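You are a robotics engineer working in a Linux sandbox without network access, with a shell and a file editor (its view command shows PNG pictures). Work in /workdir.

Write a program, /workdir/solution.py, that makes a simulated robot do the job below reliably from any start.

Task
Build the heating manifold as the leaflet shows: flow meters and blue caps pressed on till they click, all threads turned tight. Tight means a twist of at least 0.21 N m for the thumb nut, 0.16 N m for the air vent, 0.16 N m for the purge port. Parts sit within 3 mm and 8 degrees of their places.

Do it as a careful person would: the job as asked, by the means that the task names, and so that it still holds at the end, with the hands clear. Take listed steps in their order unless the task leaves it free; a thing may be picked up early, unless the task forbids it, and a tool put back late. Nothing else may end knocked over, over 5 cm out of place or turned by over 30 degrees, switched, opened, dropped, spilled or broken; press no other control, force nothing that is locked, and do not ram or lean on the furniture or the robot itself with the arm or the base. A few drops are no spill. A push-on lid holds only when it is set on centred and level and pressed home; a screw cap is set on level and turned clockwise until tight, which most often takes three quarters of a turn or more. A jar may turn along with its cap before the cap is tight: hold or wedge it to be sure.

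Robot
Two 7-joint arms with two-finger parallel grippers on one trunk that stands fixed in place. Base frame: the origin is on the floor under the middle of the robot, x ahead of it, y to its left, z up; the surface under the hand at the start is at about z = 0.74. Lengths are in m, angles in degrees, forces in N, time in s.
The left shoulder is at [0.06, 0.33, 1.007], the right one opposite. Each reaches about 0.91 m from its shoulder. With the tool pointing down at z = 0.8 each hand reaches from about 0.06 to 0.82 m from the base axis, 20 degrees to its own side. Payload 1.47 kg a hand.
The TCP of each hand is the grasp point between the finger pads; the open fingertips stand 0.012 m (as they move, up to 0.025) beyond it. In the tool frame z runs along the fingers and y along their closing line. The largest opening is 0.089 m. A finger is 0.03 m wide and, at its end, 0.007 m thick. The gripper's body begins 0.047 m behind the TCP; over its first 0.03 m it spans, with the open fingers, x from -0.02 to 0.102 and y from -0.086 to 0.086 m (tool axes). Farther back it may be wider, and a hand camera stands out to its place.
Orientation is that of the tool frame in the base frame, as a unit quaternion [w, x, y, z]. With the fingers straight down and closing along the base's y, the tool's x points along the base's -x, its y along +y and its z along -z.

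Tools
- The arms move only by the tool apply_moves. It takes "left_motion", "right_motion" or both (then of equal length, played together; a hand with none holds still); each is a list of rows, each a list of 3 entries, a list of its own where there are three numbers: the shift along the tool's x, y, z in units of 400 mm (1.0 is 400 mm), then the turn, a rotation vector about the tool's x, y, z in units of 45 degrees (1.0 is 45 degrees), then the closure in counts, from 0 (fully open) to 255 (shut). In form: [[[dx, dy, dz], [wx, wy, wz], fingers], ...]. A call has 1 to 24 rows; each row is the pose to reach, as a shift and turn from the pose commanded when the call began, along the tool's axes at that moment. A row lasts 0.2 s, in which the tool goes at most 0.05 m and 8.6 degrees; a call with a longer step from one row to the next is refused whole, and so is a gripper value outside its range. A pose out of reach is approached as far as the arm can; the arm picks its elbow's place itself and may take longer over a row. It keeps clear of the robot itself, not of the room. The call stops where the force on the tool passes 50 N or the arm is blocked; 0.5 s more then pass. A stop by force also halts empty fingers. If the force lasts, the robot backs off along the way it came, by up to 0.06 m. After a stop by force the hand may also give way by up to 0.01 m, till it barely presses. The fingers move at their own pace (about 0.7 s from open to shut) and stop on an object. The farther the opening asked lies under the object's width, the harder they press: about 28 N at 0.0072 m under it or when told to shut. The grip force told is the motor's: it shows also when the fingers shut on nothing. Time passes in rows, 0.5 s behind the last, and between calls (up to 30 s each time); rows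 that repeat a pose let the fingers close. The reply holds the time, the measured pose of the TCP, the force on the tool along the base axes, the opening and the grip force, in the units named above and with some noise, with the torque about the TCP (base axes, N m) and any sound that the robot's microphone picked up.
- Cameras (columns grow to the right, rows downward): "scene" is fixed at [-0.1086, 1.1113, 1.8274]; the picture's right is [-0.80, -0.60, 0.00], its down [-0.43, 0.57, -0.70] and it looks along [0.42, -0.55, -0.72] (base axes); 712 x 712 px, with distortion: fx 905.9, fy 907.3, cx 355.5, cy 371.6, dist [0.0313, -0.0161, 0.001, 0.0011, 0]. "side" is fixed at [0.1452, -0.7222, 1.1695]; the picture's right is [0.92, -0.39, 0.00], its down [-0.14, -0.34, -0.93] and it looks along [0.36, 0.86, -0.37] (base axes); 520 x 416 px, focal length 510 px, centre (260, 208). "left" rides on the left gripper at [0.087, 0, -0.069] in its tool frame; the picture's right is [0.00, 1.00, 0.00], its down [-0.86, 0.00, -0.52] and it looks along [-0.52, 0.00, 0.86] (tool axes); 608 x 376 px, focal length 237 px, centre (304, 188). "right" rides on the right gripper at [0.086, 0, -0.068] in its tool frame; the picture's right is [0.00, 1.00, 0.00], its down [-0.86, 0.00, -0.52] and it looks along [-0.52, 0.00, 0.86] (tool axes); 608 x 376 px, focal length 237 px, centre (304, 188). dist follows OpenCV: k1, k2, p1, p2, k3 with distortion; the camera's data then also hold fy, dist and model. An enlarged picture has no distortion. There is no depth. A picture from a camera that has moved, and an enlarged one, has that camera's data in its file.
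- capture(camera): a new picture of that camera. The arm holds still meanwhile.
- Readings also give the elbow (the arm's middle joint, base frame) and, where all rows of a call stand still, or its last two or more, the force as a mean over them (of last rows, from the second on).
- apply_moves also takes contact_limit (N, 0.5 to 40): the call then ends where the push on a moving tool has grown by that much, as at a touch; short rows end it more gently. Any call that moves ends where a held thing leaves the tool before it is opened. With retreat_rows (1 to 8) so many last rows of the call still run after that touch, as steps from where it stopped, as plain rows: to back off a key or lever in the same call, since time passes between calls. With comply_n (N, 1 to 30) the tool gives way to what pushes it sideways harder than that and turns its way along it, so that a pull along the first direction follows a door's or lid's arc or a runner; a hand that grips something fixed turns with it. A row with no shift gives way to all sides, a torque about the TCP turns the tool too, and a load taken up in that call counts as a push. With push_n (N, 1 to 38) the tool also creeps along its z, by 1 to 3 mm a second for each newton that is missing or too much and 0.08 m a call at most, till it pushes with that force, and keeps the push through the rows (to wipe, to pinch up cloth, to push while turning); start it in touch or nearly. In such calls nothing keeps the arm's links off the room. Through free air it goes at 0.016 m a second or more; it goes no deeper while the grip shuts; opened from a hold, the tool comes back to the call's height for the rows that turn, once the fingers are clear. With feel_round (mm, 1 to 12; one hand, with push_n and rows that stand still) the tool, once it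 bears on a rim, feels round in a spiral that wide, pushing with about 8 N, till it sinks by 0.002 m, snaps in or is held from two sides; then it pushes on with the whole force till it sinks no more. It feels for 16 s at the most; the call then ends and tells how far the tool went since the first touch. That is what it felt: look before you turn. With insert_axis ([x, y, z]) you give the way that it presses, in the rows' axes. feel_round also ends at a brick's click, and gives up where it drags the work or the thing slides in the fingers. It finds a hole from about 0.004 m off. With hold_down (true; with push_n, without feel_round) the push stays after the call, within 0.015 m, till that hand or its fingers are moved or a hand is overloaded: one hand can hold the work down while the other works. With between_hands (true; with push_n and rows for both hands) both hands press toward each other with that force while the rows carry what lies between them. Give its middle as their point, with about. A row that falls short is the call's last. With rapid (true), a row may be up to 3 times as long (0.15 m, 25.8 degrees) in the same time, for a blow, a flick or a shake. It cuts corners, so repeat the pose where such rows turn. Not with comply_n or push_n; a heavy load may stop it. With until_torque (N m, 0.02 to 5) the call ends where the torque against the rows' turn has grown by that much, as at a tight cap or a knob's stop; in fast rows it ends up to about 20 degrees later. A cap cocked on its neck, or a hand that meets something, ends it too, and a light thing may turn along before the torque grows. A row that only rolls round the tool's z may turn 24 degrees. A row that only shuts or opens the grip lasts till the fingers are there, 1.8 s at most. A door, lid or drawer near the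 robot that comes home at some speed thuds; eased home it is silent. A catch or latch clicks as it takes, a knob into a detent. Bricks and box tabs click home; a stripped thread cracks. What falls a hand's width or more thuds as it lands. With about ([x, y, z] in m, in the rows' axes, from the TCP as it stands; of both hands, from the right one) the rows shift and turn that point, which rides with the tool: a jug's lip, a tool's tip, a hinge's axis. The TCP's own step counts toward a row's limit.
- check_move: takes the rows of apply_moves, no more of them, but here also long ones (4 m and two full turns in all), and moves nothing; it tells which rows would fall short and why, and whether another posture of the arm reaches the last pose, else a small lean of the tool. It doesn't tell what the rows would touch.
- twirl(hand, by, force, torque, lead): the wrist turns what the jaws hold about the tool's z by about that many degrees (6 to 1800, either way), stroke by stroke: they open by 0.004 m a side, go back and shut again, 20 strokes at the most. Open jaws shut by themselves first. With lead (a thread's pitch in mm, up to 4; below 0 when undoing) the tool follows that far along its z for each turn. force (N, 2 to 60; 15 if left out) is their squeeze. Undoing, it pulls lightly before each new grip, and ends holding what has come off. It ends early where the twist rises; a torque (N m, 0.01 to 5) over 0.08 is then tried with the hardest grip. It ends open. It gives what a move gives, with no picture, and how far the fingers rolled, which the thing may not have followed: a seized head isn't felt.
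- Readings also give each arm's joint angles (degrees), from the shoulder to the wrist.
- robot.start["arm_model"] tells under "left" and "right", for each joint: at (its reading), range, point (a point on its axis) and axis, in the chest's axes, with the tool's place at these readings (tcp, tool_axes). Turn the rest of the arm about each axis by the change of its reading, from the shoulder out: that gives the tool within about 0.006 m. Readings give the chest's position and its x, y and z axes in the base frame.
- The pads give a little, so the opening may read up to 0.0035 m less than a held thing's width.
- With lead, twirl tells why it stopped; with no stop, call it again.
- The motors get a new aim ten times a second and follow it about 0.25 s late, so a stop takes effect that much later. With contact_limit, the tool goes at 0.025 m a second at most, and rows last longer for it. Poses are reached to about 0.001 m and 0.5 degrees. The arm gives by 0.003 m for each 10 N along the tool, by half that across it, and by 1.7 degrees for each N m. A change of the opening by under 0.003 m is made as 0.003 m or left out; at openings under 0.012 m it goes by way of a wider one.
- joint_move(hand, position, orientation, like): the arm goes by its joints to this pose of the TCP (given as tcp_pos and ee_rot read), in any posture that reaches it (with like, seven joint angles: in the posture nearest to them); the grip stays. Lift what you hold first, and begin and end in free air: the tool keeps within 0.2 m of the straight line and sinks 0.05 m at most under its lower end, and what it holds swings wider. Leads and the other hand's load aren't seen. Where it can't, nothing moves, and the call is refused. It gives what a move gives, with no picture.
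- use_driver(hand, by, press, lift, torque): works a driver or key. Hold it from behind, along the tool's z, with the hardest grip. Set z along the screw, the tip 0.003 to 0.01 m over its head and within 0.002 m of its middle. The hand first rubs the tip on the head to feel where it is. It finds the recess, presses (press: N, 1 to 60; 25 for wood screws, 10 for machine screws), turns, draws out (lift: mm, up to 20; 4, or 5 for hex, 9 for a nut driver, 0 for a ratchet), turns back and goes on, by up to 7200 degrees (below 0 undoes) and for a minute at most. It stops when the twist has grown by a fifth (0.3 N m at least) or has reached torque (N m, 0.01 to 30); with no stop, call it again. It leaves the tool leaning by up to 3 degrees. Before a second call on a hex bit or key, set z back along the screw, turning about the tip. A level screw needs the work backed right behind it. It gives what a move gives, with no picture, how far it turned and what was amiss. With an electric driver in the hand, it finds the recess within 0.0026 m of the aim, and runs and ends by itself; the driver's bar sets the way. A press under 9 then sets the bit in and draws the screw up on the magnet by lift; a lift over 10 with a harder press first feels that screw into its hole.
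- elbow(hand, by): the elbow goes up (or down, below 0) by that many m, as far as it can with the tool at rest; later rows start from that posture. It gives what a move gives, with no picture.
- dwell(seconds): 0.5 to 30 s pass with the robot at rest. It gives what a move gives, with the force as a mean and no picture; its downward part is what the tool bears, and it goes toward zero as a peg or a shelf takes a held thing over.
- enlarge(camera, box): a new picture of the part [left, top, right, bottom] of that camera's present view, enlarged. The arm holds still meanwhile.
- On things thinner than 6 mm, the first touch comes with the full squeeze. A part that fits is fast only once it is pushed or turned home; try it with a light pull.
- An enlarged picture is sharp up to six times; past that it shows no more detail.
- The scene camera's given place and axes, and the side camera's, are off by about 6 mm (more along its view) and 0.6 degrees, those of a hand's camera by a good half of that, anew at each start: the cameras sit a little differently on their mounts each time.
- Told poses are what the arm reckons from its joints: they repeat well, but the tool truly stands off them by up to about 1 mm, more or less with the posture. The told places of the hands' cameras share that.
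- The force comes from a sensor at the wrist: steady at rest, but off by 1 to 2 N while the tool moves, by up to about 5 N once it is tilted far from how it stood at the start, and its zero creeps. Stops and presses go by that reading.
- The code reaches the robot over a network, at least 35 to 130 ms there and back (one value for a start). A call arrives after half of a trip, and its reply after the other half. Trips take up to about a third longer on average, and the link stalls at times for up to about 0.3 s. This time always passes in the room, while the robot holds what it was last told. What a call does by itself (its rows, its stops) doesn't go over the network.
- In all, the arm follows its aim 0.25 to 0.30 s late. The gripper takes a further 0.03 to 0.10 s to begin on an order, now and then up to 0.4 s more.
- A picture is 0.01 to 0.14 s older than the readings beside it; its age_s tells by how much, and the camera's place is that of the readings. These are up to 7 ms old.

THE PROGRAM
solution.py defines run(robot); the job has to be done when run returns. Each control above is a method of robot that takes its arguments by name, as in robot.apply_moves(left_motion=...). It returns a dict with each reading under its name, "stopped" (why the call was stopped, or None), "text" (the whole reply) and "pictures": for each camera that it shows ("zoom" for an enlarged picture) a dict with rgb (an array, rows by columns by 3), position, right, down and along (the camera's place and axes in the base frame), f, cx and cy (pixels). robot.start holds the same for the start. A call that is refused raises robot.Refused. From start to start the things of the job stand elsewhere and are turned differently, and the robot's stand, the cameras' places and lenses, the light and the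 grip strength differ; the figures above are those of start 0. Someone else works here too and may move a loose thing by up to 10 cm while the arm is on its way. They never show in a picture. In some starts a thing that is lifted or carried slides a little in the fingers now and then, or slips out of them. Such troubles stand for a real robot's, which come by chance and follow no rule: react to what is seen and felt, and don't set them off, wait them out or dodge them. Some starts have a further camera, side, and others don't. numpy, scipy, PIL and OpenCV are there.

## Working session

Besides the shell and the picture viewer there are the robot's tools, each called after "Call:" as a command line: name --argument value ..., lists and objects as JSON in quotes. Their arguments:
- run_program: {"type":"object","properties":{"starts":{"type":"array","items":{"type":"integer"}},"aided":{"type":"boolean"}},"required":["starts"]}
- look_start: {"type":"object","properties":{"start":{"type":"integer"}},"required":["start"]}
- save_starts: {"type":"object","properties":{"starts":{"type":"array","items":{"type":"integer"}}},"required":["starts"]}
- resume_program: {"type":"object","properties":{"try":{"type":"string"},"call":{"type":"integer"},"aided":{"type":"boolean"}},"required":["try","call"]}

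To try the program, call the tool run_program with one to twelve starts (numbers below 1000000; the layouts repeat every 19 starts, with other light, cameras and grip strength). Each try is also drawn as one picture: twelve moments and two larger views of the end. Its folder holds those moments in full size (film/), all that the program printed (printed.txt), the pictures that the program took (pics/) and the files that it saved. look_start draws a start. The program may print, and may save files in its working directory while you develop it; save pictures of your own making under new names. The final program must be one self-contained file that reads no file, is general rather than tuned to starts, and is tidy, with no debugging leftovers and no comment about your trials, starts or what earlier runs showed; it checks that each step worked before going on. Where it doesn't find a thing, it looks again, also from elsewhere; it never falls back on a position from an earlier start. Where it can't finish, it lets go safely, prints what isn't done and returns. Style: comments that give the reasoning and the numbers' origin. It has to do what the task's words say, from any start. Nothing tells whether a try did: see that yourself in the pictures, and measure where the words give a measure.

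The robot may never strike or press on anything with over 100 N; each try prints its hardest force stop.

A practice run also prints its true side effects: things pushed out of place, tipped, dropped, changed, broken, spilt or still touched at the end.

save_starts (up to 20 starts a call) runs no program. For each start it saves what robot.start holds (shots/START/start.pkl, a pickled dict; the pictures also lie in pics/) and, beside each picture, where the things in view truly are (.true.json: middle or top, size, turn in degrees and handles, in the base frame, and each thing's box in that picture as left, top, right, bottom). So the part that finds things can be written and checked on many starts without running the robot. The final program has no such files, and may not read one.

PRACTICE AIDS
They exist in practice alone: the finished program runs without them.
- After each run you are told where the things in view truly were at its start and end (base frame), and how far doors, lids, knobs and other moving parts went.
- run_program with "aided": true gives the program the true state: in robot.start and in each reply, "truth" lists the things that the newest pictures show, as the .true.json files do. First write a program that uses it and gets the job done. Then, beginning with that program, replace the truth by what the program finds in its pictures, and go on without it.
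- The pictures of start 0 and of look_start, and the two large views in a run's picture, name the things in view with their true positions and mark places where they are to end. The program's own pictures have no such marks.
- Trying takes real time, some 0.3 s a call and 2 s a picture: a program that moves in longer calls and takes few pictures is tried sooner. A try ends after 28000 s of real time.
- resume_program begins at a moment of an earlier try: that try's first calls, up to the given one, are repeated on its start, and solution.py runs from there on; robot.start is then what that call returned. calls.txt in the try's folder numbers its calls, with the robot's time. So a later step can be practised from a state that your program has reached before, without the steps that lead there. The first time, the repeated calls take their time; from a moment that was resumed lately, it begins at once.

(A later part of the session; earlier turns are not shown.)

Call:
run_program --starts '[100,101,102,103,104,105,106,107,108,109,110,111]'

```text
start 100: the program ran to its end; ended at 6417 s after 2691 calls; force stops 0; side effects: none; picture: runs/043_start100/film.png
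truly, at the start (base frame, m): back plate middle [0.474, 0.241, 0.777], turned -91.0 degrees; supply bar middle [0.513, 0.487, 0.764], turned 179.0 degrees; return bar middle [0.428, 0.008, 0.764], turned 5.0 degrees; clamp strap middle [0.324, 0.306, 0.745], turned -41.0 degrees; clamp strap middle [0.335, 0.135, 0.745], turned -33.0 degrees; lock ring middle [0.443, 0.425, 0.746], turned -4.0 degrees; valve insert middle [0.401, -0.184, 0.754], turned 12.0 degrees; lock ring middle [0.373, 0.747, 0.746], turned -24.0 degrees; valve insert middle [0.617, 0.157, 0.754], turned -98.0 degrees; lock ring middle [0.553, 0.679, 0.746], turned 173.0 degrees; valve insert middle [0.358, -0.254, 0.754], turned -174.0 degrees; thumb nut middle [0.622, 0.363, 0.747], turned 5.0 degrees; thumb nut middle [0.648, 0.201, 0.747], turned 174.0 degrees; flow meter middle [0.533, 0.782, 0.749], turned -173.0 degrees; valve cap middle [0.624, -0.03, 0.756], turned -168.0 degrees; flow meter middle [0.387, 0.669, 0.749], turned 29.0 degrees
truly, at the end (base frame, m): back plate middle [0.474, 0.241, 0.777], turned -91.0 degrees; supply bar middle [0.513, 0.487, 0.764], turned 179.0 degrees; return bar middle [0.428, 0.008, 0.764], turned 5.0 degrees; clamp strap middle [0.324, 0.306, 0.745], turned -41.0 degrees; clamp strap middle [0.335, 0.135, 0.745], turned -33.0 degrees; lock ring middle [0.443, 0.425, 0.746], turned -4.0 degrees; valve insert middle [0.401, -0.184, 0.754], turned 12.0 degrees; lock ring middle [0.373, 0.747, 0.746], turned -24.0 degrees; valve insert middle [0.617, 0.157, 0.754], turned -98.0 degrees; lock ring middle [0.553, 0.679, 0.746], turned 173.0 degrees; valve insert middle [0.358, -0.254, 0.754], turned -174.0 degrees; thumb nut middle [0.622,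 0.363, 0.747], turned 5.0 degrees; thumb nut middle [0.648, 0.201, 0.747], turned 174.0 degrees; flow meter middle [0.533, 0.782, 0.749], turned -173.0 degrees; valve cap middle [0.624, -0.03, 0.756], turned -168.0 degrees; flow meter middle [0.387, 0.669, 0.749], turned 29.0 degrees
Looking again: the back plate is not in sight.
Looking again: the back plate is not in sight.
Looking again: the back plate is not in sight.
Looking again: the back plate is not in sight.
Looking again: the back plate is not in sight.
Looking again: the back plate is not in sight.
Looking again: the back plate is not in sight.
Looking again: the back plate is not in sight.
Looking again: the back plate is not in sight.
Looking again: the back plate is not in sight.
Looking again: the back plate is not in sight.
Looking again: the back plate is not in sight.
Looking again: the back plate is not in sight.
Looking again: the back plate is not in sight.
Looking again: the back plate is not in sight.
Looking again: the back plate is not in sight.
Looking again: the back plate is not in sight.
Looking again: the back plate is not in sight.
Looking again: the back plate is not in sight.
Looking again: the back plate is not in sight.
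Not fitted: supply bar, return bar, clamp strap, clamp strap, thumb nut, thumb nut, flow meter, flow meter, flow meter, lock ring, lock ring, lock ring, valve insert, valve insert, valve insert, valve cap, valve cap, valve cap, purge port, air vent

start 101: the program ran to its end; ended at 2100 s after 927 calls; force stops 0; side effects: none; picture: runs/043_start101/film.png
truly, at the start (base frame, m): back plate middle [0.445, 0.197, 0.777], turned -96.0 degrees; supply bar middle [0.444, 0.422, 0.764], turned 0.0 degrees; return bar middle [0.465, -0.033, 0.764], turned 1.0 degrees; clamp strap middle [0.305, 0.284, 0.745], turned -17.0 degrees; clamp strap middle [0.3, 0.122, 0.745], turned -2.0 degrees; lock ring middle [0.506, 0.756, 0.746], turned -64.0 degrees; valve insert middle [0.39, -0.089, 0.754], turned -101.0 degrees; lock ring middle [0.691, 0.63, 0.746], turned 28.0 degrees; valve insert middle [0.629, -0.233, 0.754], turned 137.0 degrees; lock ring middle [0.587, 0.299, 0.746], turned -157.0 degrees; valve insert middle [0.286, 0.031, 0.754], turned 50.0 degrees; thumb nut middle [0.635, 0.035, 0.747], turned -153.0 degrees; thumb nut middle [0.61, 0.233, 0.747], turned 132.0 degrees; flow meter middle [0.291, 0.518, 0.749], turned 82.0 degrees; valve cap middle [0.38, -0.215, 0.756], turned 112.0 degrees; flow meter middle [0.628, 0.608, 0.749], turned -47.0 degrees
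truly, at the end (base frame, m): back plate middle [0.445, 0.197, 0.777], turned -96.0 degrees; supply bar middle [0.396, 0.211, 0.778], turned -96.0 degrees; return bar middle [0.495, 0.2, 0.778], turned -96.0 degrees; clamp strap middle [0.432, 0.075, 0.793], turned -96.0 degrees; clamp strap middle [0.457, 0.319, 0.793], turned 84.0 degrees; lock ring middle [0.412, 0.282, 0.816], turned -114.0 degrees; valve insert middle [0.489, 0.222, 0.804], turned -64.0 degrees; lock ring middle [0.401, 0.182, 0.816], turned -66.0 degrees; valve insert middle [0.484, 0.172, 0.804], turned 178.0 degrees; lock ring middle [0.407, 0.231, 0.816], turned 149.0 degrees; valve insert middle [0.495, 0.272, 0.804], turned 94.0 degrees; thumb nut middle [0.458, 0.319, 0.805], turned -159.0 degrees; thumb nut middle [0.432, 0.076, 0.805], turned 86.0 degrees; flow meter middle [0.401, 0.182, 0.819], turned 98.0 degrees; valve cap middle [0.495, 0.272, 0.809], turned -172.0 degrees; flow meter middle [0.412, 0.281, 0.819], turned 39.0 degrees
The manifold is built.

start 102: the program ran to its end; ended at 2222 s after 1007 calls; force stops 0; side effects: none; picture: runs/043_start102/film.png
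truly, at the start (base frame, m): back plate middle [0.414, 0.234, 0.777], turned -94.0 degrees; supply bar middle [0.401, 0.473, 0.764], turned 0.0 degrees; return bar middle [0.426, 0.002, 0.764], turned -1.0 degrees; clamp strap middle [0.251, 0.351, 0.745], turned -170.0 degrees; clamp strap middle [0.228, 0.188, 0.745], turned -179.0 degrees; lock ring middle [0.276, 0.666, 0.746], turned 150.0 degrees; valve insert middle [0.376, -0.162, 0.754], turned -113.0 degrees; lock ring middle [0.67, 0.481, 0.746], turned 179.0 degrees; valve insert middle [0.281, 0.136, 0.754], turned 137.0 degrees; lock ring middle [0.551, 0.558, 0.746], turned 47.0 degrees; valve insert middle [0.574, 0.154, 0.754], turned 37.0 degrees; thumb nut middle [0.551, 0.243, 0.747], turned 167.0 degrees; thumb nut middle [0.579, 0.327, 0.747], turned -43.0 degrees; flow meter middle [0.337, 0.42, 0.749], turned 146.0 degrees; valve cap middle [0.38, -0.258, 0.756], turned -84.0 degrees; flow meter middle [0.474, 0.674, 0.749], turned 130.0 degrees
truly, at the end (base frame, m): back plate middle [0.414, 0.234, 0.777], turned -94.0 degrees; supply bar middle [0.365, 0.248, 0.778], turned -94.0 degrees; return bar middle [0.464, 0.239, 0.778], turned -94.0 degrees; clamp strap middle [0.404, 0.113, 0.793], turned -94.0 degrees; clamp strap middle [0.423, 0.356, 0.793], turned -94.0 degrees; lock ring middle [0.378, 0.317, 0.816], turned 124.0 degrees; valve insert middle [0.462, 0.31, 0.804], turned -63.0 degrees; lock ring middle [0.375, 0.268, 0.816], turned 129.0 degrees; valve insert middle [0.458, 0.26, 0.804], turned 126.0 degrees; lock ring middle [0.371, 0.218, 0.816], turned 85.0 degrees; valve insert middle [0.454, 0.21, 0.804], turned -9.0 degrees; thumb nut middle [0.423, 0.356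, 0.805], turned 164.0 degrees; thumb nut middle [0.405, 0.112, 0.805], turned -76.0 degrees; flow meter middle [0.374, 0.268, 0.819], turned 158.0 degrees; valve cap middle [0.458, 0.26, 0.809], turned -44.0 degrees; flow meter middle [0.378, 0.318, 0.819], turned -3.0 degrees
Looking again: the flow meter slipped out of the left hand.
Looking again: the lock ring slipped out of the left hand.
The manifold is built.

start 103: the program ran to its end; ended at 2199 s after 955 calls; force stops 0; side effects: none; picture: runs/043_start103/film.png
truly, at the start (base frame, m): back plate middle [0.392, 0.223, 0.777], turned -90.0 degrees; supply bar middle [0.509, 0.506, 0.764], turned 179.0 degrees; return bar middle [0.377, -0.017, 0.764], turned 1.0 degrees; clamp strap middle [0.251, 0.356, 0.745], turned -18.0 degrees; clamp strap middle [0.277, 0.155, 0.745], turned -4.0 degrees; lock ring middle [0.552, 0.602, 0.746], turned 68.0 degrees; valve insert middle [0.273, 0.056, 0.754], turned 102.0 degrees; lock ring middle [0.255, 0.637, 0.746], turned -16.0 degrees; valve insert middle [0.606, 0.024, 0.754], turned -113.0 degrees; lock ring middle [0.319, 0.644, 0.746], turned 179.0 degrees; valve insert middle [0.462, -0.198, 0.754], turned 118.0 degrees; thumb nut middle [0.624, 0.248, 0.747], turned 179.0 degrees; thumb nut middle [0.591, 0.185, 0.747], turned -152.0 degrees; flow meter middle [0.324, 0.427, 0.749], turned 118.0 degrees; valve cap middle [0.669, -0.083, 0.756], turned 58.0 degrees; flow meter middle [0.529, 0.279, 0.749], turned -148.0 degrees
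truly, at the end (base frame, m): back plate middle [0.391, 0.223, 0.777], turned -90.0 degrees; supply bar middle [0.343, 0.232, 0.778], turned -90.0 degrees; return bar middle [0.441, 0.231, 0.778], turned -90.0 degrees; clamp strap middle [0.393, 0.344, 0.793], turned -90.0 degrees; clamp strap middle [0.391, 0.1, 0.793], turned -91.0 degrees; lock ring middle [0.35, 0.303, 0.816], turned 38.0 degrees; valve insert middle [0.434, 0.252, 0.804], turned 84.0 degrees; lock ring middle [0.35, 0.203, 0.816], turned -152.0 degrees; valve insert middle [0.434, 0.302, 0.804], turned -79.0 degrees; lock ring middle [0.351, 0.253, 0.816], turned 58.0 degrees; thumb nut middle [0.391, 0.101, 0.805], turned -179.0 degrees; thumb nut middle [0.392, 0.345, 0.805], turned -133.0 degrees; flow meter middle [0.35, 0.203, 0.819], turned 45.0 degrees; valve cap middle [0.434, 0.302, 0.809], turned 59.0 degrees; flow meter middle [0.35, 0.253, 0.819], turned 75.0 degrees; valve cap middle [0.434, 0.252, 0.809], turned 36.0 degrees
The manifold is built.

start 104: the program ran to its end; ended at 2274 s after 1027 calls; force stops 0; side effects: none; picture: runs/043_start104/film.png
truly, at the start (base frame, m): back plate middle [0.539, 0.272, 0.777], turned -89.0 degrees; supply bar middle [0.551, 0.473, 0.764], turned 0.0 degrees; return bar middle [0.597, -0.011, 0.764], turned -4.0 degrees; clamp strap middle [0.394, 0.337, 0.745], turned 19.0 degrees; clamp strap middle [0.423, 0.173, 0.745], turned 2.0 degrees; lock ring middle [0.658, 0.773, 0.746], turned 150.0 degrees; valve insert middle [0.467, 0.074, 0.754], turned 126.0 degrees; lock ring middle [0.749, 0.552, 0.746], turned 129.0 degrees; valve insert middle [0.787, -0.026, 0.754], turned 135.0 degrees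; lock ring middle [0.649, 0.376, 0.746], turned 56.0 degrees; valve insert middle [0.398, 0.064, 0.754], turned 171.0 degrees; thumb nut middle [0.715, 0.268, 0.747], turned 23.0 degrees; thumb nut middle [0.748, 0.165, 0.747], turned -59.0 degrees; flow meter middle [0.47, 0.674, 0.749], turned 174.0 degrees; valve cap middle [0.505, -0.257, 0.756], turned -89.0 degrees; flow meter middle [0.403, 0.63, 0.749], turned 2.0 degrees
truly, at the end (base frame, m): back plate middle [0.539, 0.272, 0.777], turned -90.0 degrees; supply bar middle [0.489, 0.279, 0.778], turned -90.0 degrees; return bar middle [0.588, 0.282, 0.778], turned -90.0 degrees; clamp strap middle [0.538, 0.394, 0.793], turned 91.0 degrees; clamp strap middle [0.54, 0.149, 0.793], turned 90.0 degrees; lock ring middle [0.497, 0.25, 0.816], turned 62.0 degrees; valve insert middle [0.58, 0.352, 0.804], turned 147.0 degrees; lock ring middle [0.497, 0.3, 0.816], turned 57.0 degrees; valve insert middle [0.581, 0.253, 0.804], turned 87.0 degrees; lock ring middle [0.496, 0.351, 0.816], turned 55.0 degrees; valve insert middle [0.58, 0.303, 0.804], turned 155.0 degrees; thumb nut middle [0.538, 0.394, 0.805], turned -1.0 degrees; thumb nut middle [0.54, 0.15, 0.805], turned -100.0 degrees; flow meter middle [0.496, 0.301, 0.819], turned 46.0 degrees; valve cap middle [0.581, 0.253, 0.809], turned -93.0 degrees; flow meter middle [0.497, 0.251, 0.819], turned 90.0 degrees
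Looking again: the thumb nut is not between the fingers, which shut to 0 mm.
The manifold is built.

start 105: the program ran to its end; ended at 2045 s after 935 calls; force stops 0; side effects: none; picture: runs/043_start105/film.png
truly, at the start (base frame, m): back plate middle [0.458, 0.157, 0.777], turned -90.0 degrees; supply bar middle [0.451, 0.373, 0.764], turned 0.0 degrees; return bar middle [0.496, -0.068, 0.764], turned -8.0 degrees; clamp strap middle [0.31, 0.215, 0.745], turned 151.0 degrees; clamp strap middle [0.293, 0.076, 0.745], turned -2.0 degrees; lock ring middle [0.626, 0.524, 0.746], turned 46.0 degrees; valve insert middle [0.286, -0.156, 0.754], turned 51.0 degrees; lock ring middle [0.656, 0.348, 0.746], turned 60.0 degrees; valve insert middle [0.357, -0.26, 0.754], turned -96.0 degrees; lock ring middle [0.392, 0.593, 0.746], turned 83.0 degrees; valve insert middle [0.385, -0.302, 0.754], turned 87.0 degrees; thumb nut middle [0.607, 0.108, 0.747], turned 155.0 degrees; thumb nut middle [0.65, 0.202, 0.747], turned -111.0 degrees; flow meter middle [0.286, 0.637, 0.749], turned -79.0 degrees; valve cap middle [0.662, -0.227, 0.756], turned -62.0 degrees; flow meter middle [0.536, 0.437, 0.749], turned 173.0 degrees
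truly, at the end (base frame, m): back plate middle [0.457, 0.157, 0.777], turned -90.0 degrees; supply bar middle [0.408, 0.166, 0.778], turned -90.0 degrees; return bar middle [0.508, 0.166, 0.778], turned -90.0 degrees; clamp strap middle [0.457, 0.035, 0.793], turned 90.0 degrees; clamp strap middle [0.457, 0.28, 0.793], turned 90.0 degrees; lock ring middle [0.416, 0.238, 0.816], turned 16.0 degrees; valve insert middle [0.499, 0.237, 0.804], turned 64.0 degrees; lock ring middle [0.416, 0.137, 0.816], turned -46.0 degrees; valve insert middle [0.5, 0.137, 0.804], turned -63.0 degrees; lock ring middle [0.415, 0.188, 0.816], turned -4.0 degrees; valve insert middle [0.5, 0.187, 0.804], turned 162.0 degrees; thumb nut middle [0.457, 0.279, 0.805], turned 129.0 degrees; thumb nut middle [0.458, 0.035, 0.805], turned -106.0 degrees; flow meter middle [0.416, 0.237, 0.819], turned -75.0 degrees; valve cap middle [0.5, 0.237, 0.809], turned -53.0 degrees; flow meter middle [0.416, 0.137, 0.819], turned -90.0 degrees
The manifold is built.

start 106: the program ran to its end; ended at 2216 s after 1052 calls; force stops 0; side effects: none; picture: runs/043_start106/film.png
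truly, at the start (base frame, m): back plate middle [0.463, 0.272, 0.777], turned -93.0 degrees; supply bar middle [0.447, 0.478, 0.764], turned -1.0 degrees; return bar middle [0.43, 0.008, 0.764], turned -1.0 degrees; clamp strap middle [0.32, 0.277, 0.745], turned 26.0 degrees; clamp strap middle [0.312, 0.113, 0.745], turned -148.0 degrees; lock ring middle [0.348, 0.643, 0.746], turned 106.0 degrees; valve insert middle [0.274, 0.082, 0.754], turned 3.0 degrees; lock ring middle [0.592, 0.626, 0.746], turned -169.0 degrees; valve insert middle [0.586, -0.211, 0.754], turned 74.0 degrees; lock ring middle [0.407, 0.67, 0.746], turned 29.0 degrees; valve insert middle [0.5, -0.146, 0.754], turned -54.0 degrees; thumb nut middle [0.643, 0.322, 0.747], turned -3.0 degrees; thumb nut middle [0.672, -0.086, 0.747], turned 8.0 degrees; flow meter middle [0.663, 0.517, 0.749], turned 102.0 degrees; valve cap middle [0.324, -0.252, 0.756], turned 82.0 degrees; flow meter middle [0.345, 0.735, 0.749], turned -13.0 degrees
truly, at the end (base frame, m): back plate middle [0.463, 0.272, 0.777], turned -93.0 degrees; supply bar middle [0.415, 0.283, 0.778], turned -93.0 degrees; return bar middle [0.513, 0.277, 0.778], turned -93.0 degrees; clamp strap middle [0.469, 0.394, 0.793], turned 86.0 degrees; clamp strap middle [0.457, 0.15, 0.793], turned -93.0 degrees; lock ring middle [0.421, 0.254, 0.816], turned -17.0 degrees; valve insert middle [0.509, 0.349, 0.804], turned 49.0 degrees; lock ring middle [0.426, 0.353, 0.816], turned 159.0 degrees; valve insert middle [0.504, 0.249, 0.804], turned 74.0 degrees; lock ring middle [0.423, 0.304, 0.816], turned -64.0 degrees; valve insert middle [0.507, 0.299, 0.804], turned 78.0 degrees; thumb nut middle [0.469, 0.394, 0.805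], turned 28.0 degrees; thumb nut middle [0.457, 0.15, 0.805], turned 8.0 degrees; flow meter middle [0.423, 0.304, 0.819], turned -109.0 degrees; valve cap middle [0.507, 0.299, 0.809], turned -146.0 degrees; flow meter middle [0.426, 0.354, 0.819], turned -17.0 degrees
Looking again: the flow meter could not be reached.
Looking again: the air vent slipped out of the left hand.
The manifold is built.

start 107: the program ran to its end; ended at 2088 s after 962 calls; force stops 0; side effects: none; picture: runs/043_start107/film.png
truly, at the start (base frame, m): back plate middle [0.583, 0.268, 0.777], turned -84.0 degrees; supply bar middle [0.531, 0.489, 0.764], turned 0.0 degrees; return bar middle [0.587, -0.008, 0.764], turned 4.0 degrees; clamp strap middle [0.397, 0.33, 0.745], turned -2.0 degrees; clamp strap middle [0.41, 0.177, 0.745], turned -4.0 degrees; lock ring middle [0.787, 0.666, 0.746], turned -67.0 degrees; valve insert middle [0.56, 0.076, 0.754], turned 104.0 degrees; lock ring middle [0.451, 0.752, 0.746], turned 84.0 degrees; valve insert middle [0.587, -0.154, 0.754], turned -161.0 degrees; lock ring middle [0.67, 0.691, 0.746], turned -164.0 degrees; valve insert middle [0.388, -0.161, 0.754], turned -128.0 degrees; thumb nut middle [0.742, 0.116, 0.747], turned 14.0 degrees; thumb nut middle [0.733, 0.212, 0.747], turned 28.0 degrees; flow meter middle [0.609, 0.701, 0.749], turned -71.0 degrees; valve cap middle [0.73, -0.115, 0.756], turned -39.0 degrees; flow meter middle [0.538, 0.66, 0.749], turned -152.0 degrees
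truly, at the end (base frame, m): back plate middle [0.583, 0.268, 0.777], turned -84.0 degrees; supply bar middle [0.533, 0.27, 0.778], turned -84.0 degrees; return bar middle [0.632, 0.281, 0.778], turned -84.0 degrees; clamp strap middle [0.596, 0.146, 0.793], turned -84.0 degrees; clamp strap middle [0.57, 0.388, 0.793], turned 97.0 degrees; lock ring middle [0.544, 0.242, 0.816], turned -134.0 degrees; valve insert middle [0.622, 0.301, 0.804], turned 130.0 degrees; lock ring middle [0.533, 0.342, 0.816], turned 45.0 degrees; valve insert middle [0.627, 0.252, 0.804], turned -118.0 degrees; lock ring middle [0.539, 0.292, 0.816], turned 128.0 degrees; valve insert middle [0.616, 0.351, 0.804], turned -75.0 degrees; thumb nut middle [0.597, 0.146, 0.805], turned -7.0 degrees; thumb nut middle [0.569, 0.389, 0.805], turned 38.0 degrees; flow meter middle [0.533, 0.342, 0.819], turned -53.0 degrees; valve cap middle [0.622, 0.301, 0.809], turned -49.0 degrees; flow meter middle [0.539, 0.292, 0.819], turned 65.0 degrees
The manifold is built.

start 108: the program ran to its end; ended at 2071 s after 924 calls; force stops 0; side effects: none; picture: runs/043_start108/film.png
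truly, at the start (base frame, m): back plate middle [0.528, 0.286, 0.777], turned -89.0 degrees; supply bar middle [0.497, 0.544, 0.764], turned 4.0 degrees; return bar middle [0.501, 0.065, 0.764], turned -1.0 degrees; clamp strap middle [0.411, 0.335, 0.745], turned 3.0 degrees; clamp strap middle [0.338, 0.235, 0.745], turned -6.0 degrees; lock ring middle [0.39, 0.772, 0.746], turned 67.0 degrees; valve insert middle [0.417, 0.126, 0.754], turned 77.0 degrees; lock ring middle [0.623, 0.761, 0.746], turned -96.0 degrees; valve insert middle [0.404, 0.228, 0.754], turned -23.0 degrees; lock ring middle [0.721, 0.614, 0.746], turned -85.0 degrees; valve insert middle [0.337, -0.172, 0.754], turned 64.0 degrees; thumb nut middle [0.642, 0.399, 0.747], turned -95.0 degrees; thumb nut middle [0.696, 0.234, 0.747], turned -82.0 degrees; flow meter middle [0.369, 0.442, 0.749], turned -123.0 degrees; valve cap middle [0.539, -0.21, 0.756], turned 43.0 degrees; flow meter middle [0.456, 0.811, 0.749], turned -150.0 degrees
truly, at the end (base frame, m): back plate middle [0.528, 0.286, 0.777], turned -89.0 degrees; supply bar middle [0.478, 0.294, 0.778], turned -89.0 degrees; return bar middle [0.578, 0.295, 0.778], turned -89.0 degrees; clamp strap middle [0.53, 0.163, 0.793], turned -90.0 degrees; clamp strap middle [0.526, 0.408, 0.793], turned 91.0 degrees; lock ring middle [0.485, 0.365, 0.816], turned 8.0 degrees; valve insert middle [0.57, 0.316, 0.804], turned 42.0 degrees; lock ring middle [0.486, 0.315, 0.816], turned 175.0 degrees; valve insert middle [0.569, 0.366, 0.804], turned -9.0 degrees; lock ring middle [0.487, 0.266, 0.816], turned -161.0 degrees; valve insert middle [0.57, 0.266, 0.804], turned 62.0 degrees; thumb nut middle [0.526, 0.408, 0.805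], turned -106.0 degrees; thumb nut middle [0.529, 0.164, 0.805], turned -77.0 degrees; flow meter middle [0.486, 0.266, 0.819], turned 76.0 degrees; valve cap middle [0.571, 0.266, 0.809], turned 28.0 degrees; flow meter middle [0.486, 0.315, 0.819], turned 58.0 degrees
Looking again: the supply bar is not where it was.
The manifold is built.

start 109: the program ran to its end; ended at 2723 s after 1198 calls; force stops 0; side effects: none; picture: runs/043_start109/film.png
truly, at the start (base frame, m): back plate middle [0.444, 0.278, 0.777], turned -91.0 degrees; supply bar middle [0.399, 0.539, 0.764], turned 0.0 degrees; return bar middle [0.383, 0.039, 0.764], turned 0.0 degrees; clamp strap middle [0.294, 0.347, 0.745], turned -2.0 degrees; clamp strap middle [0.281, 0.153, 0.745], turned -42.0 degrees; lock ring middle [0.264, 0.71, 0.746], turned 43.0 degrees; valve insert middle [0.3, -0.132, 0.754], turned 30.0 degrees; lock ring middle [0.317, 0.722, 0.746], turned 29.0 degrees; valve insert middle [0.342, -0.228, 0.754], turned 2.0 degrees; lock ring middle [0.572, 0.76, 0.746], turned 3.0 degrees; valve insert middle [0.263, 0.233, 0.754], turned -72.0 degrees; thumb nut middle [0.536, 0.467, 0.747], turned -169.0 degrees; thumb nut middle [0.584, 0.334, 0.747], turned 132.0 degrees; flow meter middle [0.421, 0.699, 0.749], turned -156.0 degrees; valve cap middle [0.557, -0.194, 0.756], turned 126.0 degrees; flow meter middle [0.659, 0.606, 0.749], turned -43.0 degrees
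truly, at the end (base frame, m): back plate middle [0.443, 0.278, 0.777], turned -91.0 degrees; supply bar middle [0.394, 0.288, 0.778], turned -91.0 degrees; return bar middle [0.494, 0.285, 0.778], turned -91.0 degrees; clamp strap middle [0.442, 0.156, 0.793], turned -91.0 degrees; clamp strap middle [0.445, 0.399, 0.793], turned -91.0 degrees; lock ring middle [0.402, 0.26, 0.816], turned -92.0 degrees; valve insert middle [0.487, 0.356, 0.804], turned 99.0 degrees; lock ring middle [0.403, 0.359, 0.816], turned -17.0 degrees; valve insert middle [0.486, 0.306, 0.804], turned 92.0 degrees; lock ring middle [0.402, 0.309, 0.816], turned -1.0 degrees; valve insert middle [0.485, 0.256, 0.804], turned -27.0 degrees; thumb nut middle [0.446, 0.4, 0.805], turned 166.0 degrees; thumb nut middle [0.441, 0.156, 0.805], turned 14.0 degrees; flow meter middle [0.401, 0.259, 0.819], turned 29.0 degrees; valve cap middle [0.487, 0.306, 0.809], turned -113.0 degrees; flow meter middle [0.403, 0.359, 0.819], turned 44.0 degrees
Looking again: the flow meter slipped out of the left hand.
Looking again: the lock ring slipped out of the left hand.
Looking again: the valve insert slipped out of the left hand.
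Looking again: the valve insert could not be reached.
The manifold is built.

start 110: the program ran to its end; ended at 2270 s after 1057 calls; force stops 0; side effects: none; picture: runs/043_start110/film.png
truly, at the start (base frame, m): back plate middle [0.475, 0.312, 0.777], turned -87.0 degrees; supply bar middle [0.421, 0.517, 0.764], turned 1.0 degrees; return bar middle [0.437, 0.074, 0.764], turned 3.0 degrees; clamp strap middle [0.318, 0.365, 0.745], turned 11.0 degrees; clamp strap middle [0.332, 0.193, 0.745], turned 5.0 degrees; lock ring middle [0.321, 0.803, 0.746], turned 143.0 degrees; valve insert middle [0.666, -0.184, 0.754], turned -3.0 degrees; lock ring middle [0.339, 0.75, 0.746], turned -64.0 degrees; valve insert middle [0.471, 0.01, 0.754], turned 3.0 degrees; lock ring middle [0.454, 0.705, 0.746], turned 81.0 degrees; valve insert middle [0.285, -0.099, 0.754], turned -120.0 degrees; thumb nut middle [0.679, 0.392, 0.747], turned -134.0 degrees; thumb nut middle [0.605, 0.364, 0.747], turned -11.0 degrees; flow meter middle [0.393, 0.706, 0.749], turned -95.0 degrees; valve cap middle [0.493, -0.104, 0.756], turned -112.0 degrees; flow meter middle [0.622, 0.586, 0.749], turned -160.0 degrees
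truly, at the end (base frame, m): back plate middle [0.475, 0.312, 0.777], turned -87.0 degrees; supply bar middle [0.425, 0.317, 0.778], turned -87.0 degrees; return bar middle [0.524, 0.323, 0.778], turned -87.0 degrees; clamp strap middle [0.482, 0.189, 0.793], turned 93.0 degrees; clamp strap middle [0.467, 0.433, 0.793], turned 94.0 degrees; lock ring middle [0.434, 0.289, 0.816], turned 37.0 degrees; valve insert middle [0.518, 0.294, 0.804], turned 1.0 degrees; lock ring middle [0.432, 0.338, 0.816], turned -166.0 degrees; lock ring middle [0.429, 0.388, 0.816], turned 41.0 degrees; valve insert middle [0.512, 0.393, 0.804], turned -54.0 degrees; thumb nut middle [0.482, 0.19, 0.805], turned 126.0 degrees; thumb nut middle [0.468, 0.433, 0.805], turned -19.0 degrees; flow meter middle [0.429, 0.388, 0.819], turned 34.0 degrees; valve cap middle [0.512, 0.393, 0.809], turned -91.0 degrees; flow meter middle [0.435, 0.288, 0.819], turned 78.0 degrees; valve cap middle [0.515, 0.343, 0.809], turned 176.0 degrees
Looking again: the lock ring is not where it was.
Looking again: the valve insert slipped out of the left hand.
The manifold is built.

start 111: the program ran to its end; ended at 1923 s after 909 calls; force stops 0; side effects: none; picture: runs/043_start111/film.png
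truly, at the start (base frame, m): back plate middle [0.512, 0.197, 0.777], turned -89.0 degrees; supply bar middle [0.536, 0.445, 0.764], turned 2.0 degrees; return bar middle [0.47, -0.047, 0.764], turned 2.0 degrees; clamp strap middle [0.367, 0.226, 0.745], turned -34.0 degrees; clamp strap middle [0.372, 0.095, 0.745], turned -16.0 degrees; lock ring middle [0.512, 0.704, 0.746], turned 147.0 degrees; valve insert middle [0.556, -0.221, 0.754], turned -174.0 degrees; lock ring middle [0.395, 0.676, 0.746], turned -98.0 degrees; valve insert middle [0.636, 0.094, 0.754], turned 46.0 degrees; lock ring middle [0.33, 0.458, 0.746], turned -87.0 degrees; valve insert middle [0.426, -0.312, 0.754], turned -106.0 degrees; thumb nut middle [0.656, 0.554, 0.747], turned -174.0 degrees; thumb nut middle [0.636, 0.234, 0.747], turned 49.0 degrees; flow meter middle [0.445, 0.626, 0.749], turned -105.0 degrees; valve cap middle [0.453, -0.231, 0.756], turned -66.0 degrees; flow meter middle [0.37, 0.613, 0.749], turned 140.0 degrees
truly, at the end (base frame, m): back plate middle [0.511, 0.198, 0.777], turned -89.0 degrees; supply bar middle [0.461, 0.206, 0.778], turned -89.0 degrees; return bar middle [0.56, 0.207, 0.778], turned -89.0 degrees; clamp strap middle [0.513, 0.075, 0.793], turned -90.0 degrees; clamp strap middle [0.508, 0.319, 0.793], turned 91.0 degrees; lock ring middle [0.468, 0.228, 0.816], turned 59.0 degrees; valve insert middle [0.552, 0.228, 0.804], turned 180.0 degrees; lock ring middle [0.468, 0.278, 0.816], turned -157.0 degrees; valve insert middle [0.551, 0.278, 0.804], turned 43.0 degrees; lock ring middle [0.469, 0.178, 0.816], turned -162.0 degrees; valve insert middle [0.553, 0.178, 0.804], turned -42.0 degrees; thumb nut middle [0.513,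 0.076, 0.805], turned 118.0 degrees; thumb nut middle [0.509, 0.32, 0.805], turned 37.0 degrees; flow meter middle [0.469, 0.178, 0.819], turned -29.0 degrees; valve cap middle [0.551, 0.278, 0.809], turned -53.0 degrees; flow meter middle [0.468, 0.228, 0.819], turned 1.0 degrees
The manifold is built.
```

```bash
cd /workdir; ls runs | tail -15; cat runs/043_start100/out.txt | head -60
```

```text
040_start2011
041_start2011
042_start2003
043_start100
043_start101
043_start102
043_start103
043_start104
043_start105
043_start106
043_start107
043_start108
043_start109
043_start110
043_start111
49 survey  n001 n010
49 found  11 0.26
80 review  n011 n018
80 gone  (return bar [439.4   2.6  24. ]) (thumb nut [375.7 656.8   7. ])
80 found bar [439.6   3.   24. ] 0.00 0.32
80 found ring [372.8 745.2   6.1] 0.00 0.65
91 examine ring n019 n020 [372.7 746.3   6.1] (0.34 0 -81 False False) (0.33 0 35 False False) (0.23 130 43 True False) (0.23 50 -137 True False)
91 found ring [553.1 676.9   6.1] 0.00 0.42
98 examine ring n021 n022 [553.2 678.2   6.1] (0.26 0 158 False False) (0.26 0 71 False False) (0.24 3 35 True False) (0.24 177 -145 True False)
98 found insert [372.8 658.3   9.3] 90.00 0.37
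105 examine insert n023 n024 [406.8 661.    9.3] (0.26 90 134 False False) (0.23 160 126 True False) (0.22 106 -87 False False) (0.21 90 -62 False False)
105 found nut [650.8 203.    7. ] 0.00 0.35
113 examine nut n025 n026 [650.8 203.    7. ] (0.15 180 65 False False) (0.12 90 -87 False False) (0.11 0 -131 False False) (0.11 41 169 True False)
113 found nut [547.2 778.8   7. ] 0.00 0.31
121 examine nut n027 n028 [518.7 766.   14.6] (0.27 90 -87 False False) (0.23 90 107 False False) (0.17 90 -84 False False) (0.16 180 -14 False False)
128 examine nut n029 n030 [375.7 656.8   7. ] (0.15 180 -15 False False) (0.15 180 36 False False) (0.14 60 129 True False) (0.14 156 -66 True False)
155 review  n031 n038
155 gone  (purge port [ 494.5 -169.9   13. ]) (clamp strap [336.2 136.5   5. ]) (valve cap [625.7 -29.   15.5]) (return bar [439.6   3.   24. ]) (lock ring [553.2 678.2   6.1]) (valve insert [406.8 661.    9.3]) (thumb nut [518.7 766.   14.6])
155 found block [222.5 512.8   9.3] 0.00 0.35
155 found bar [439.4   3.3  24. ] 0.00 0.32
155 found cap [626.6 -29.3  17.8] 7.54 0.39
163 examine cap n039 n040 [625.1 -29.7  15.5] (0.71 0 -63 False False) (0.65 0 -87 True False) (0.65 0 -45 True False) (0.64 0 -104 True False)
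163 found nut [372.6 652.7   7. ] 180.00 0.35
174 examine nut n041 n042 [398.9 656.8  15.1] (0.26 107 -48 True False) (0.26 105 -45 True False) (0.23 73 129 True False) (0.22 72 128 True False)
174 found port [ 494.4 -169.9   13. ] 90.00 0.30
176   SHORT left [ 494.4 -169.9  133. ] 3.17 0.26 [ 37.5  44.6  18.3  69.6 -13.5  67.9  -4.1]
182 examine port n043 n044 [ 494.4 -169.9   13. ] (0.04 154 -146 True False) (0.04 122 -139 True False) (0.03 100 -133 True False) (0.03 157 -48 True False)
182 found ring [552.9 677.1   6.1] 0.00 0.28
190 examine ring n045 n046 [552.9 677.1   6.1]
190 found ring [ 198.1 -296.7   13.1] 55.68 0.28
200 examine ring n047 n048 [ 198.1 -296.7   13.1] (0.06 104 164 True False) (0.06 76 -16 True False) (0.06 90 31 True False) (0.06 90 -149 True False)
200 found strap [336.6 136.1   5. ] 0.00 0.26
207 examine strap n049 n050 [335.6 135.8   5. ] (0.65 0 -140 False False) (0.65 0 174 False False) (0.59 4 149 True False) (0.58 2 -39 True False)
214 examine port n051 n052 [ 492.9 -170.    13. ] (0.53 90 -62 False False) (0.53 90 -62 False False) (0.49 90 -62 True False) (0.49 90 -62 True False)
214 restored port [ 492.9 -170.    13. ] 0
221 examine strap n053 n054 [336.2 136.5   5. ] (0.30 60 149 True False) (0.29 6 143 True False) (0.25 90 147 False False) (0.17 132 -22 True False)
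232 examine ring n055 n056 [553.2 678.2   6.1]
239 examine insert n057 n058 [406.8 661.    9.3] (0.19 90 -144 False False) (0.15 106 -119 False False) (0.14 106 157 False False) (0.14 90 59 False False)
246 examine nut n059 n060 [518.7 766.   14.6] (0.16 90 -86 False False) (0.16 91 75 True False) (0.15 90 99 False False) (0.15 90 -84 False False)
254 examine nut n061 n062 [650.8 203.    7. ] (0.23 153 -124 True False) (0.22 180 80 False False) (0.21 0 83 False False) (0.18 180 -143 False False)
262 examine nut n063 n064 [375.7 656.8   7. ] (0.20 180 -52 False False) (0.20 90 -87 False False) (0.19 180 -74 False False) (0.19 90 97 False False)
262 TROUBLE  the back plate is not in sight
289 review  n065 n072
289 gone  (wooden block [222.5 512.8   9.3]) (return bar [439.4   3.3  24. ]) (thumb nut [398.9 656.8  15.1])
289 found bar [439.4   2.4  24. ] 0.00 0.34
289 found insert [620.1 159.4  14. ] 0.00 0.41
298 examine insert n073 n074 [618.3 157.7  14. ] (0.73 0 -17 False False) (0.73 0 45 False False) (0.66 1 49 True False) (0.66 1 47 True False)
298 found nut [647.6 200.8  10.6] 13.45 0.41
306 examine nut n075 n076 [648.2 201.2   7.1] (0.77 0 33 False False) (0.69 1 32 True False) (0.69 1 31 True False) (0.69 1 33 True False)
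306 found nut [549.9 780.5   7.1] 180.00 0.32
316 examine nut n077 n078 [518.8 766.   14.6] (0.25 90 -85 False False) (0.22 109 88 True False) (0.22 90 107 False False) (0.21 91 85 True False)
316 found vent [612.5 297.6  14.9] 90.00 0.28
324 examine vent n079 n080 [612.5 297.6  14.9] (0.14 26 -50 True False) (0.12 6 22 True False) (0.11 0 -1 False False) (0.10 90 176 False False)
324 restored block [222.5 512.8   9.3] 0
334 examine ring n081 n082 [ 198.1 -296.7   13.1] (0.08 101 -178 True False) (0.08 79 2 True False) (0.06 90 21 False False) (0.06 90 -159 False False)
344 examine ring n083 n084 [552.9 677.1   6.1] (0.06 72 -156 True False) (0.06 108 24 True False) (0.06 108 24 True False) (0.06 72 -156 True False)
352 examine strap n085 n086 [335.4 136.5   5.1] (0.33 0 -101 False False) (0.10 90 179 False False) (0.08 103 121 True False) (0.08 77 -59 True False)
352 restored strap [335.4 136.5   5.1] 1
360 examine ring n087 n088 [553.2 678.2   6.1]
360 TROUBLE  the back plate is not in sight
```

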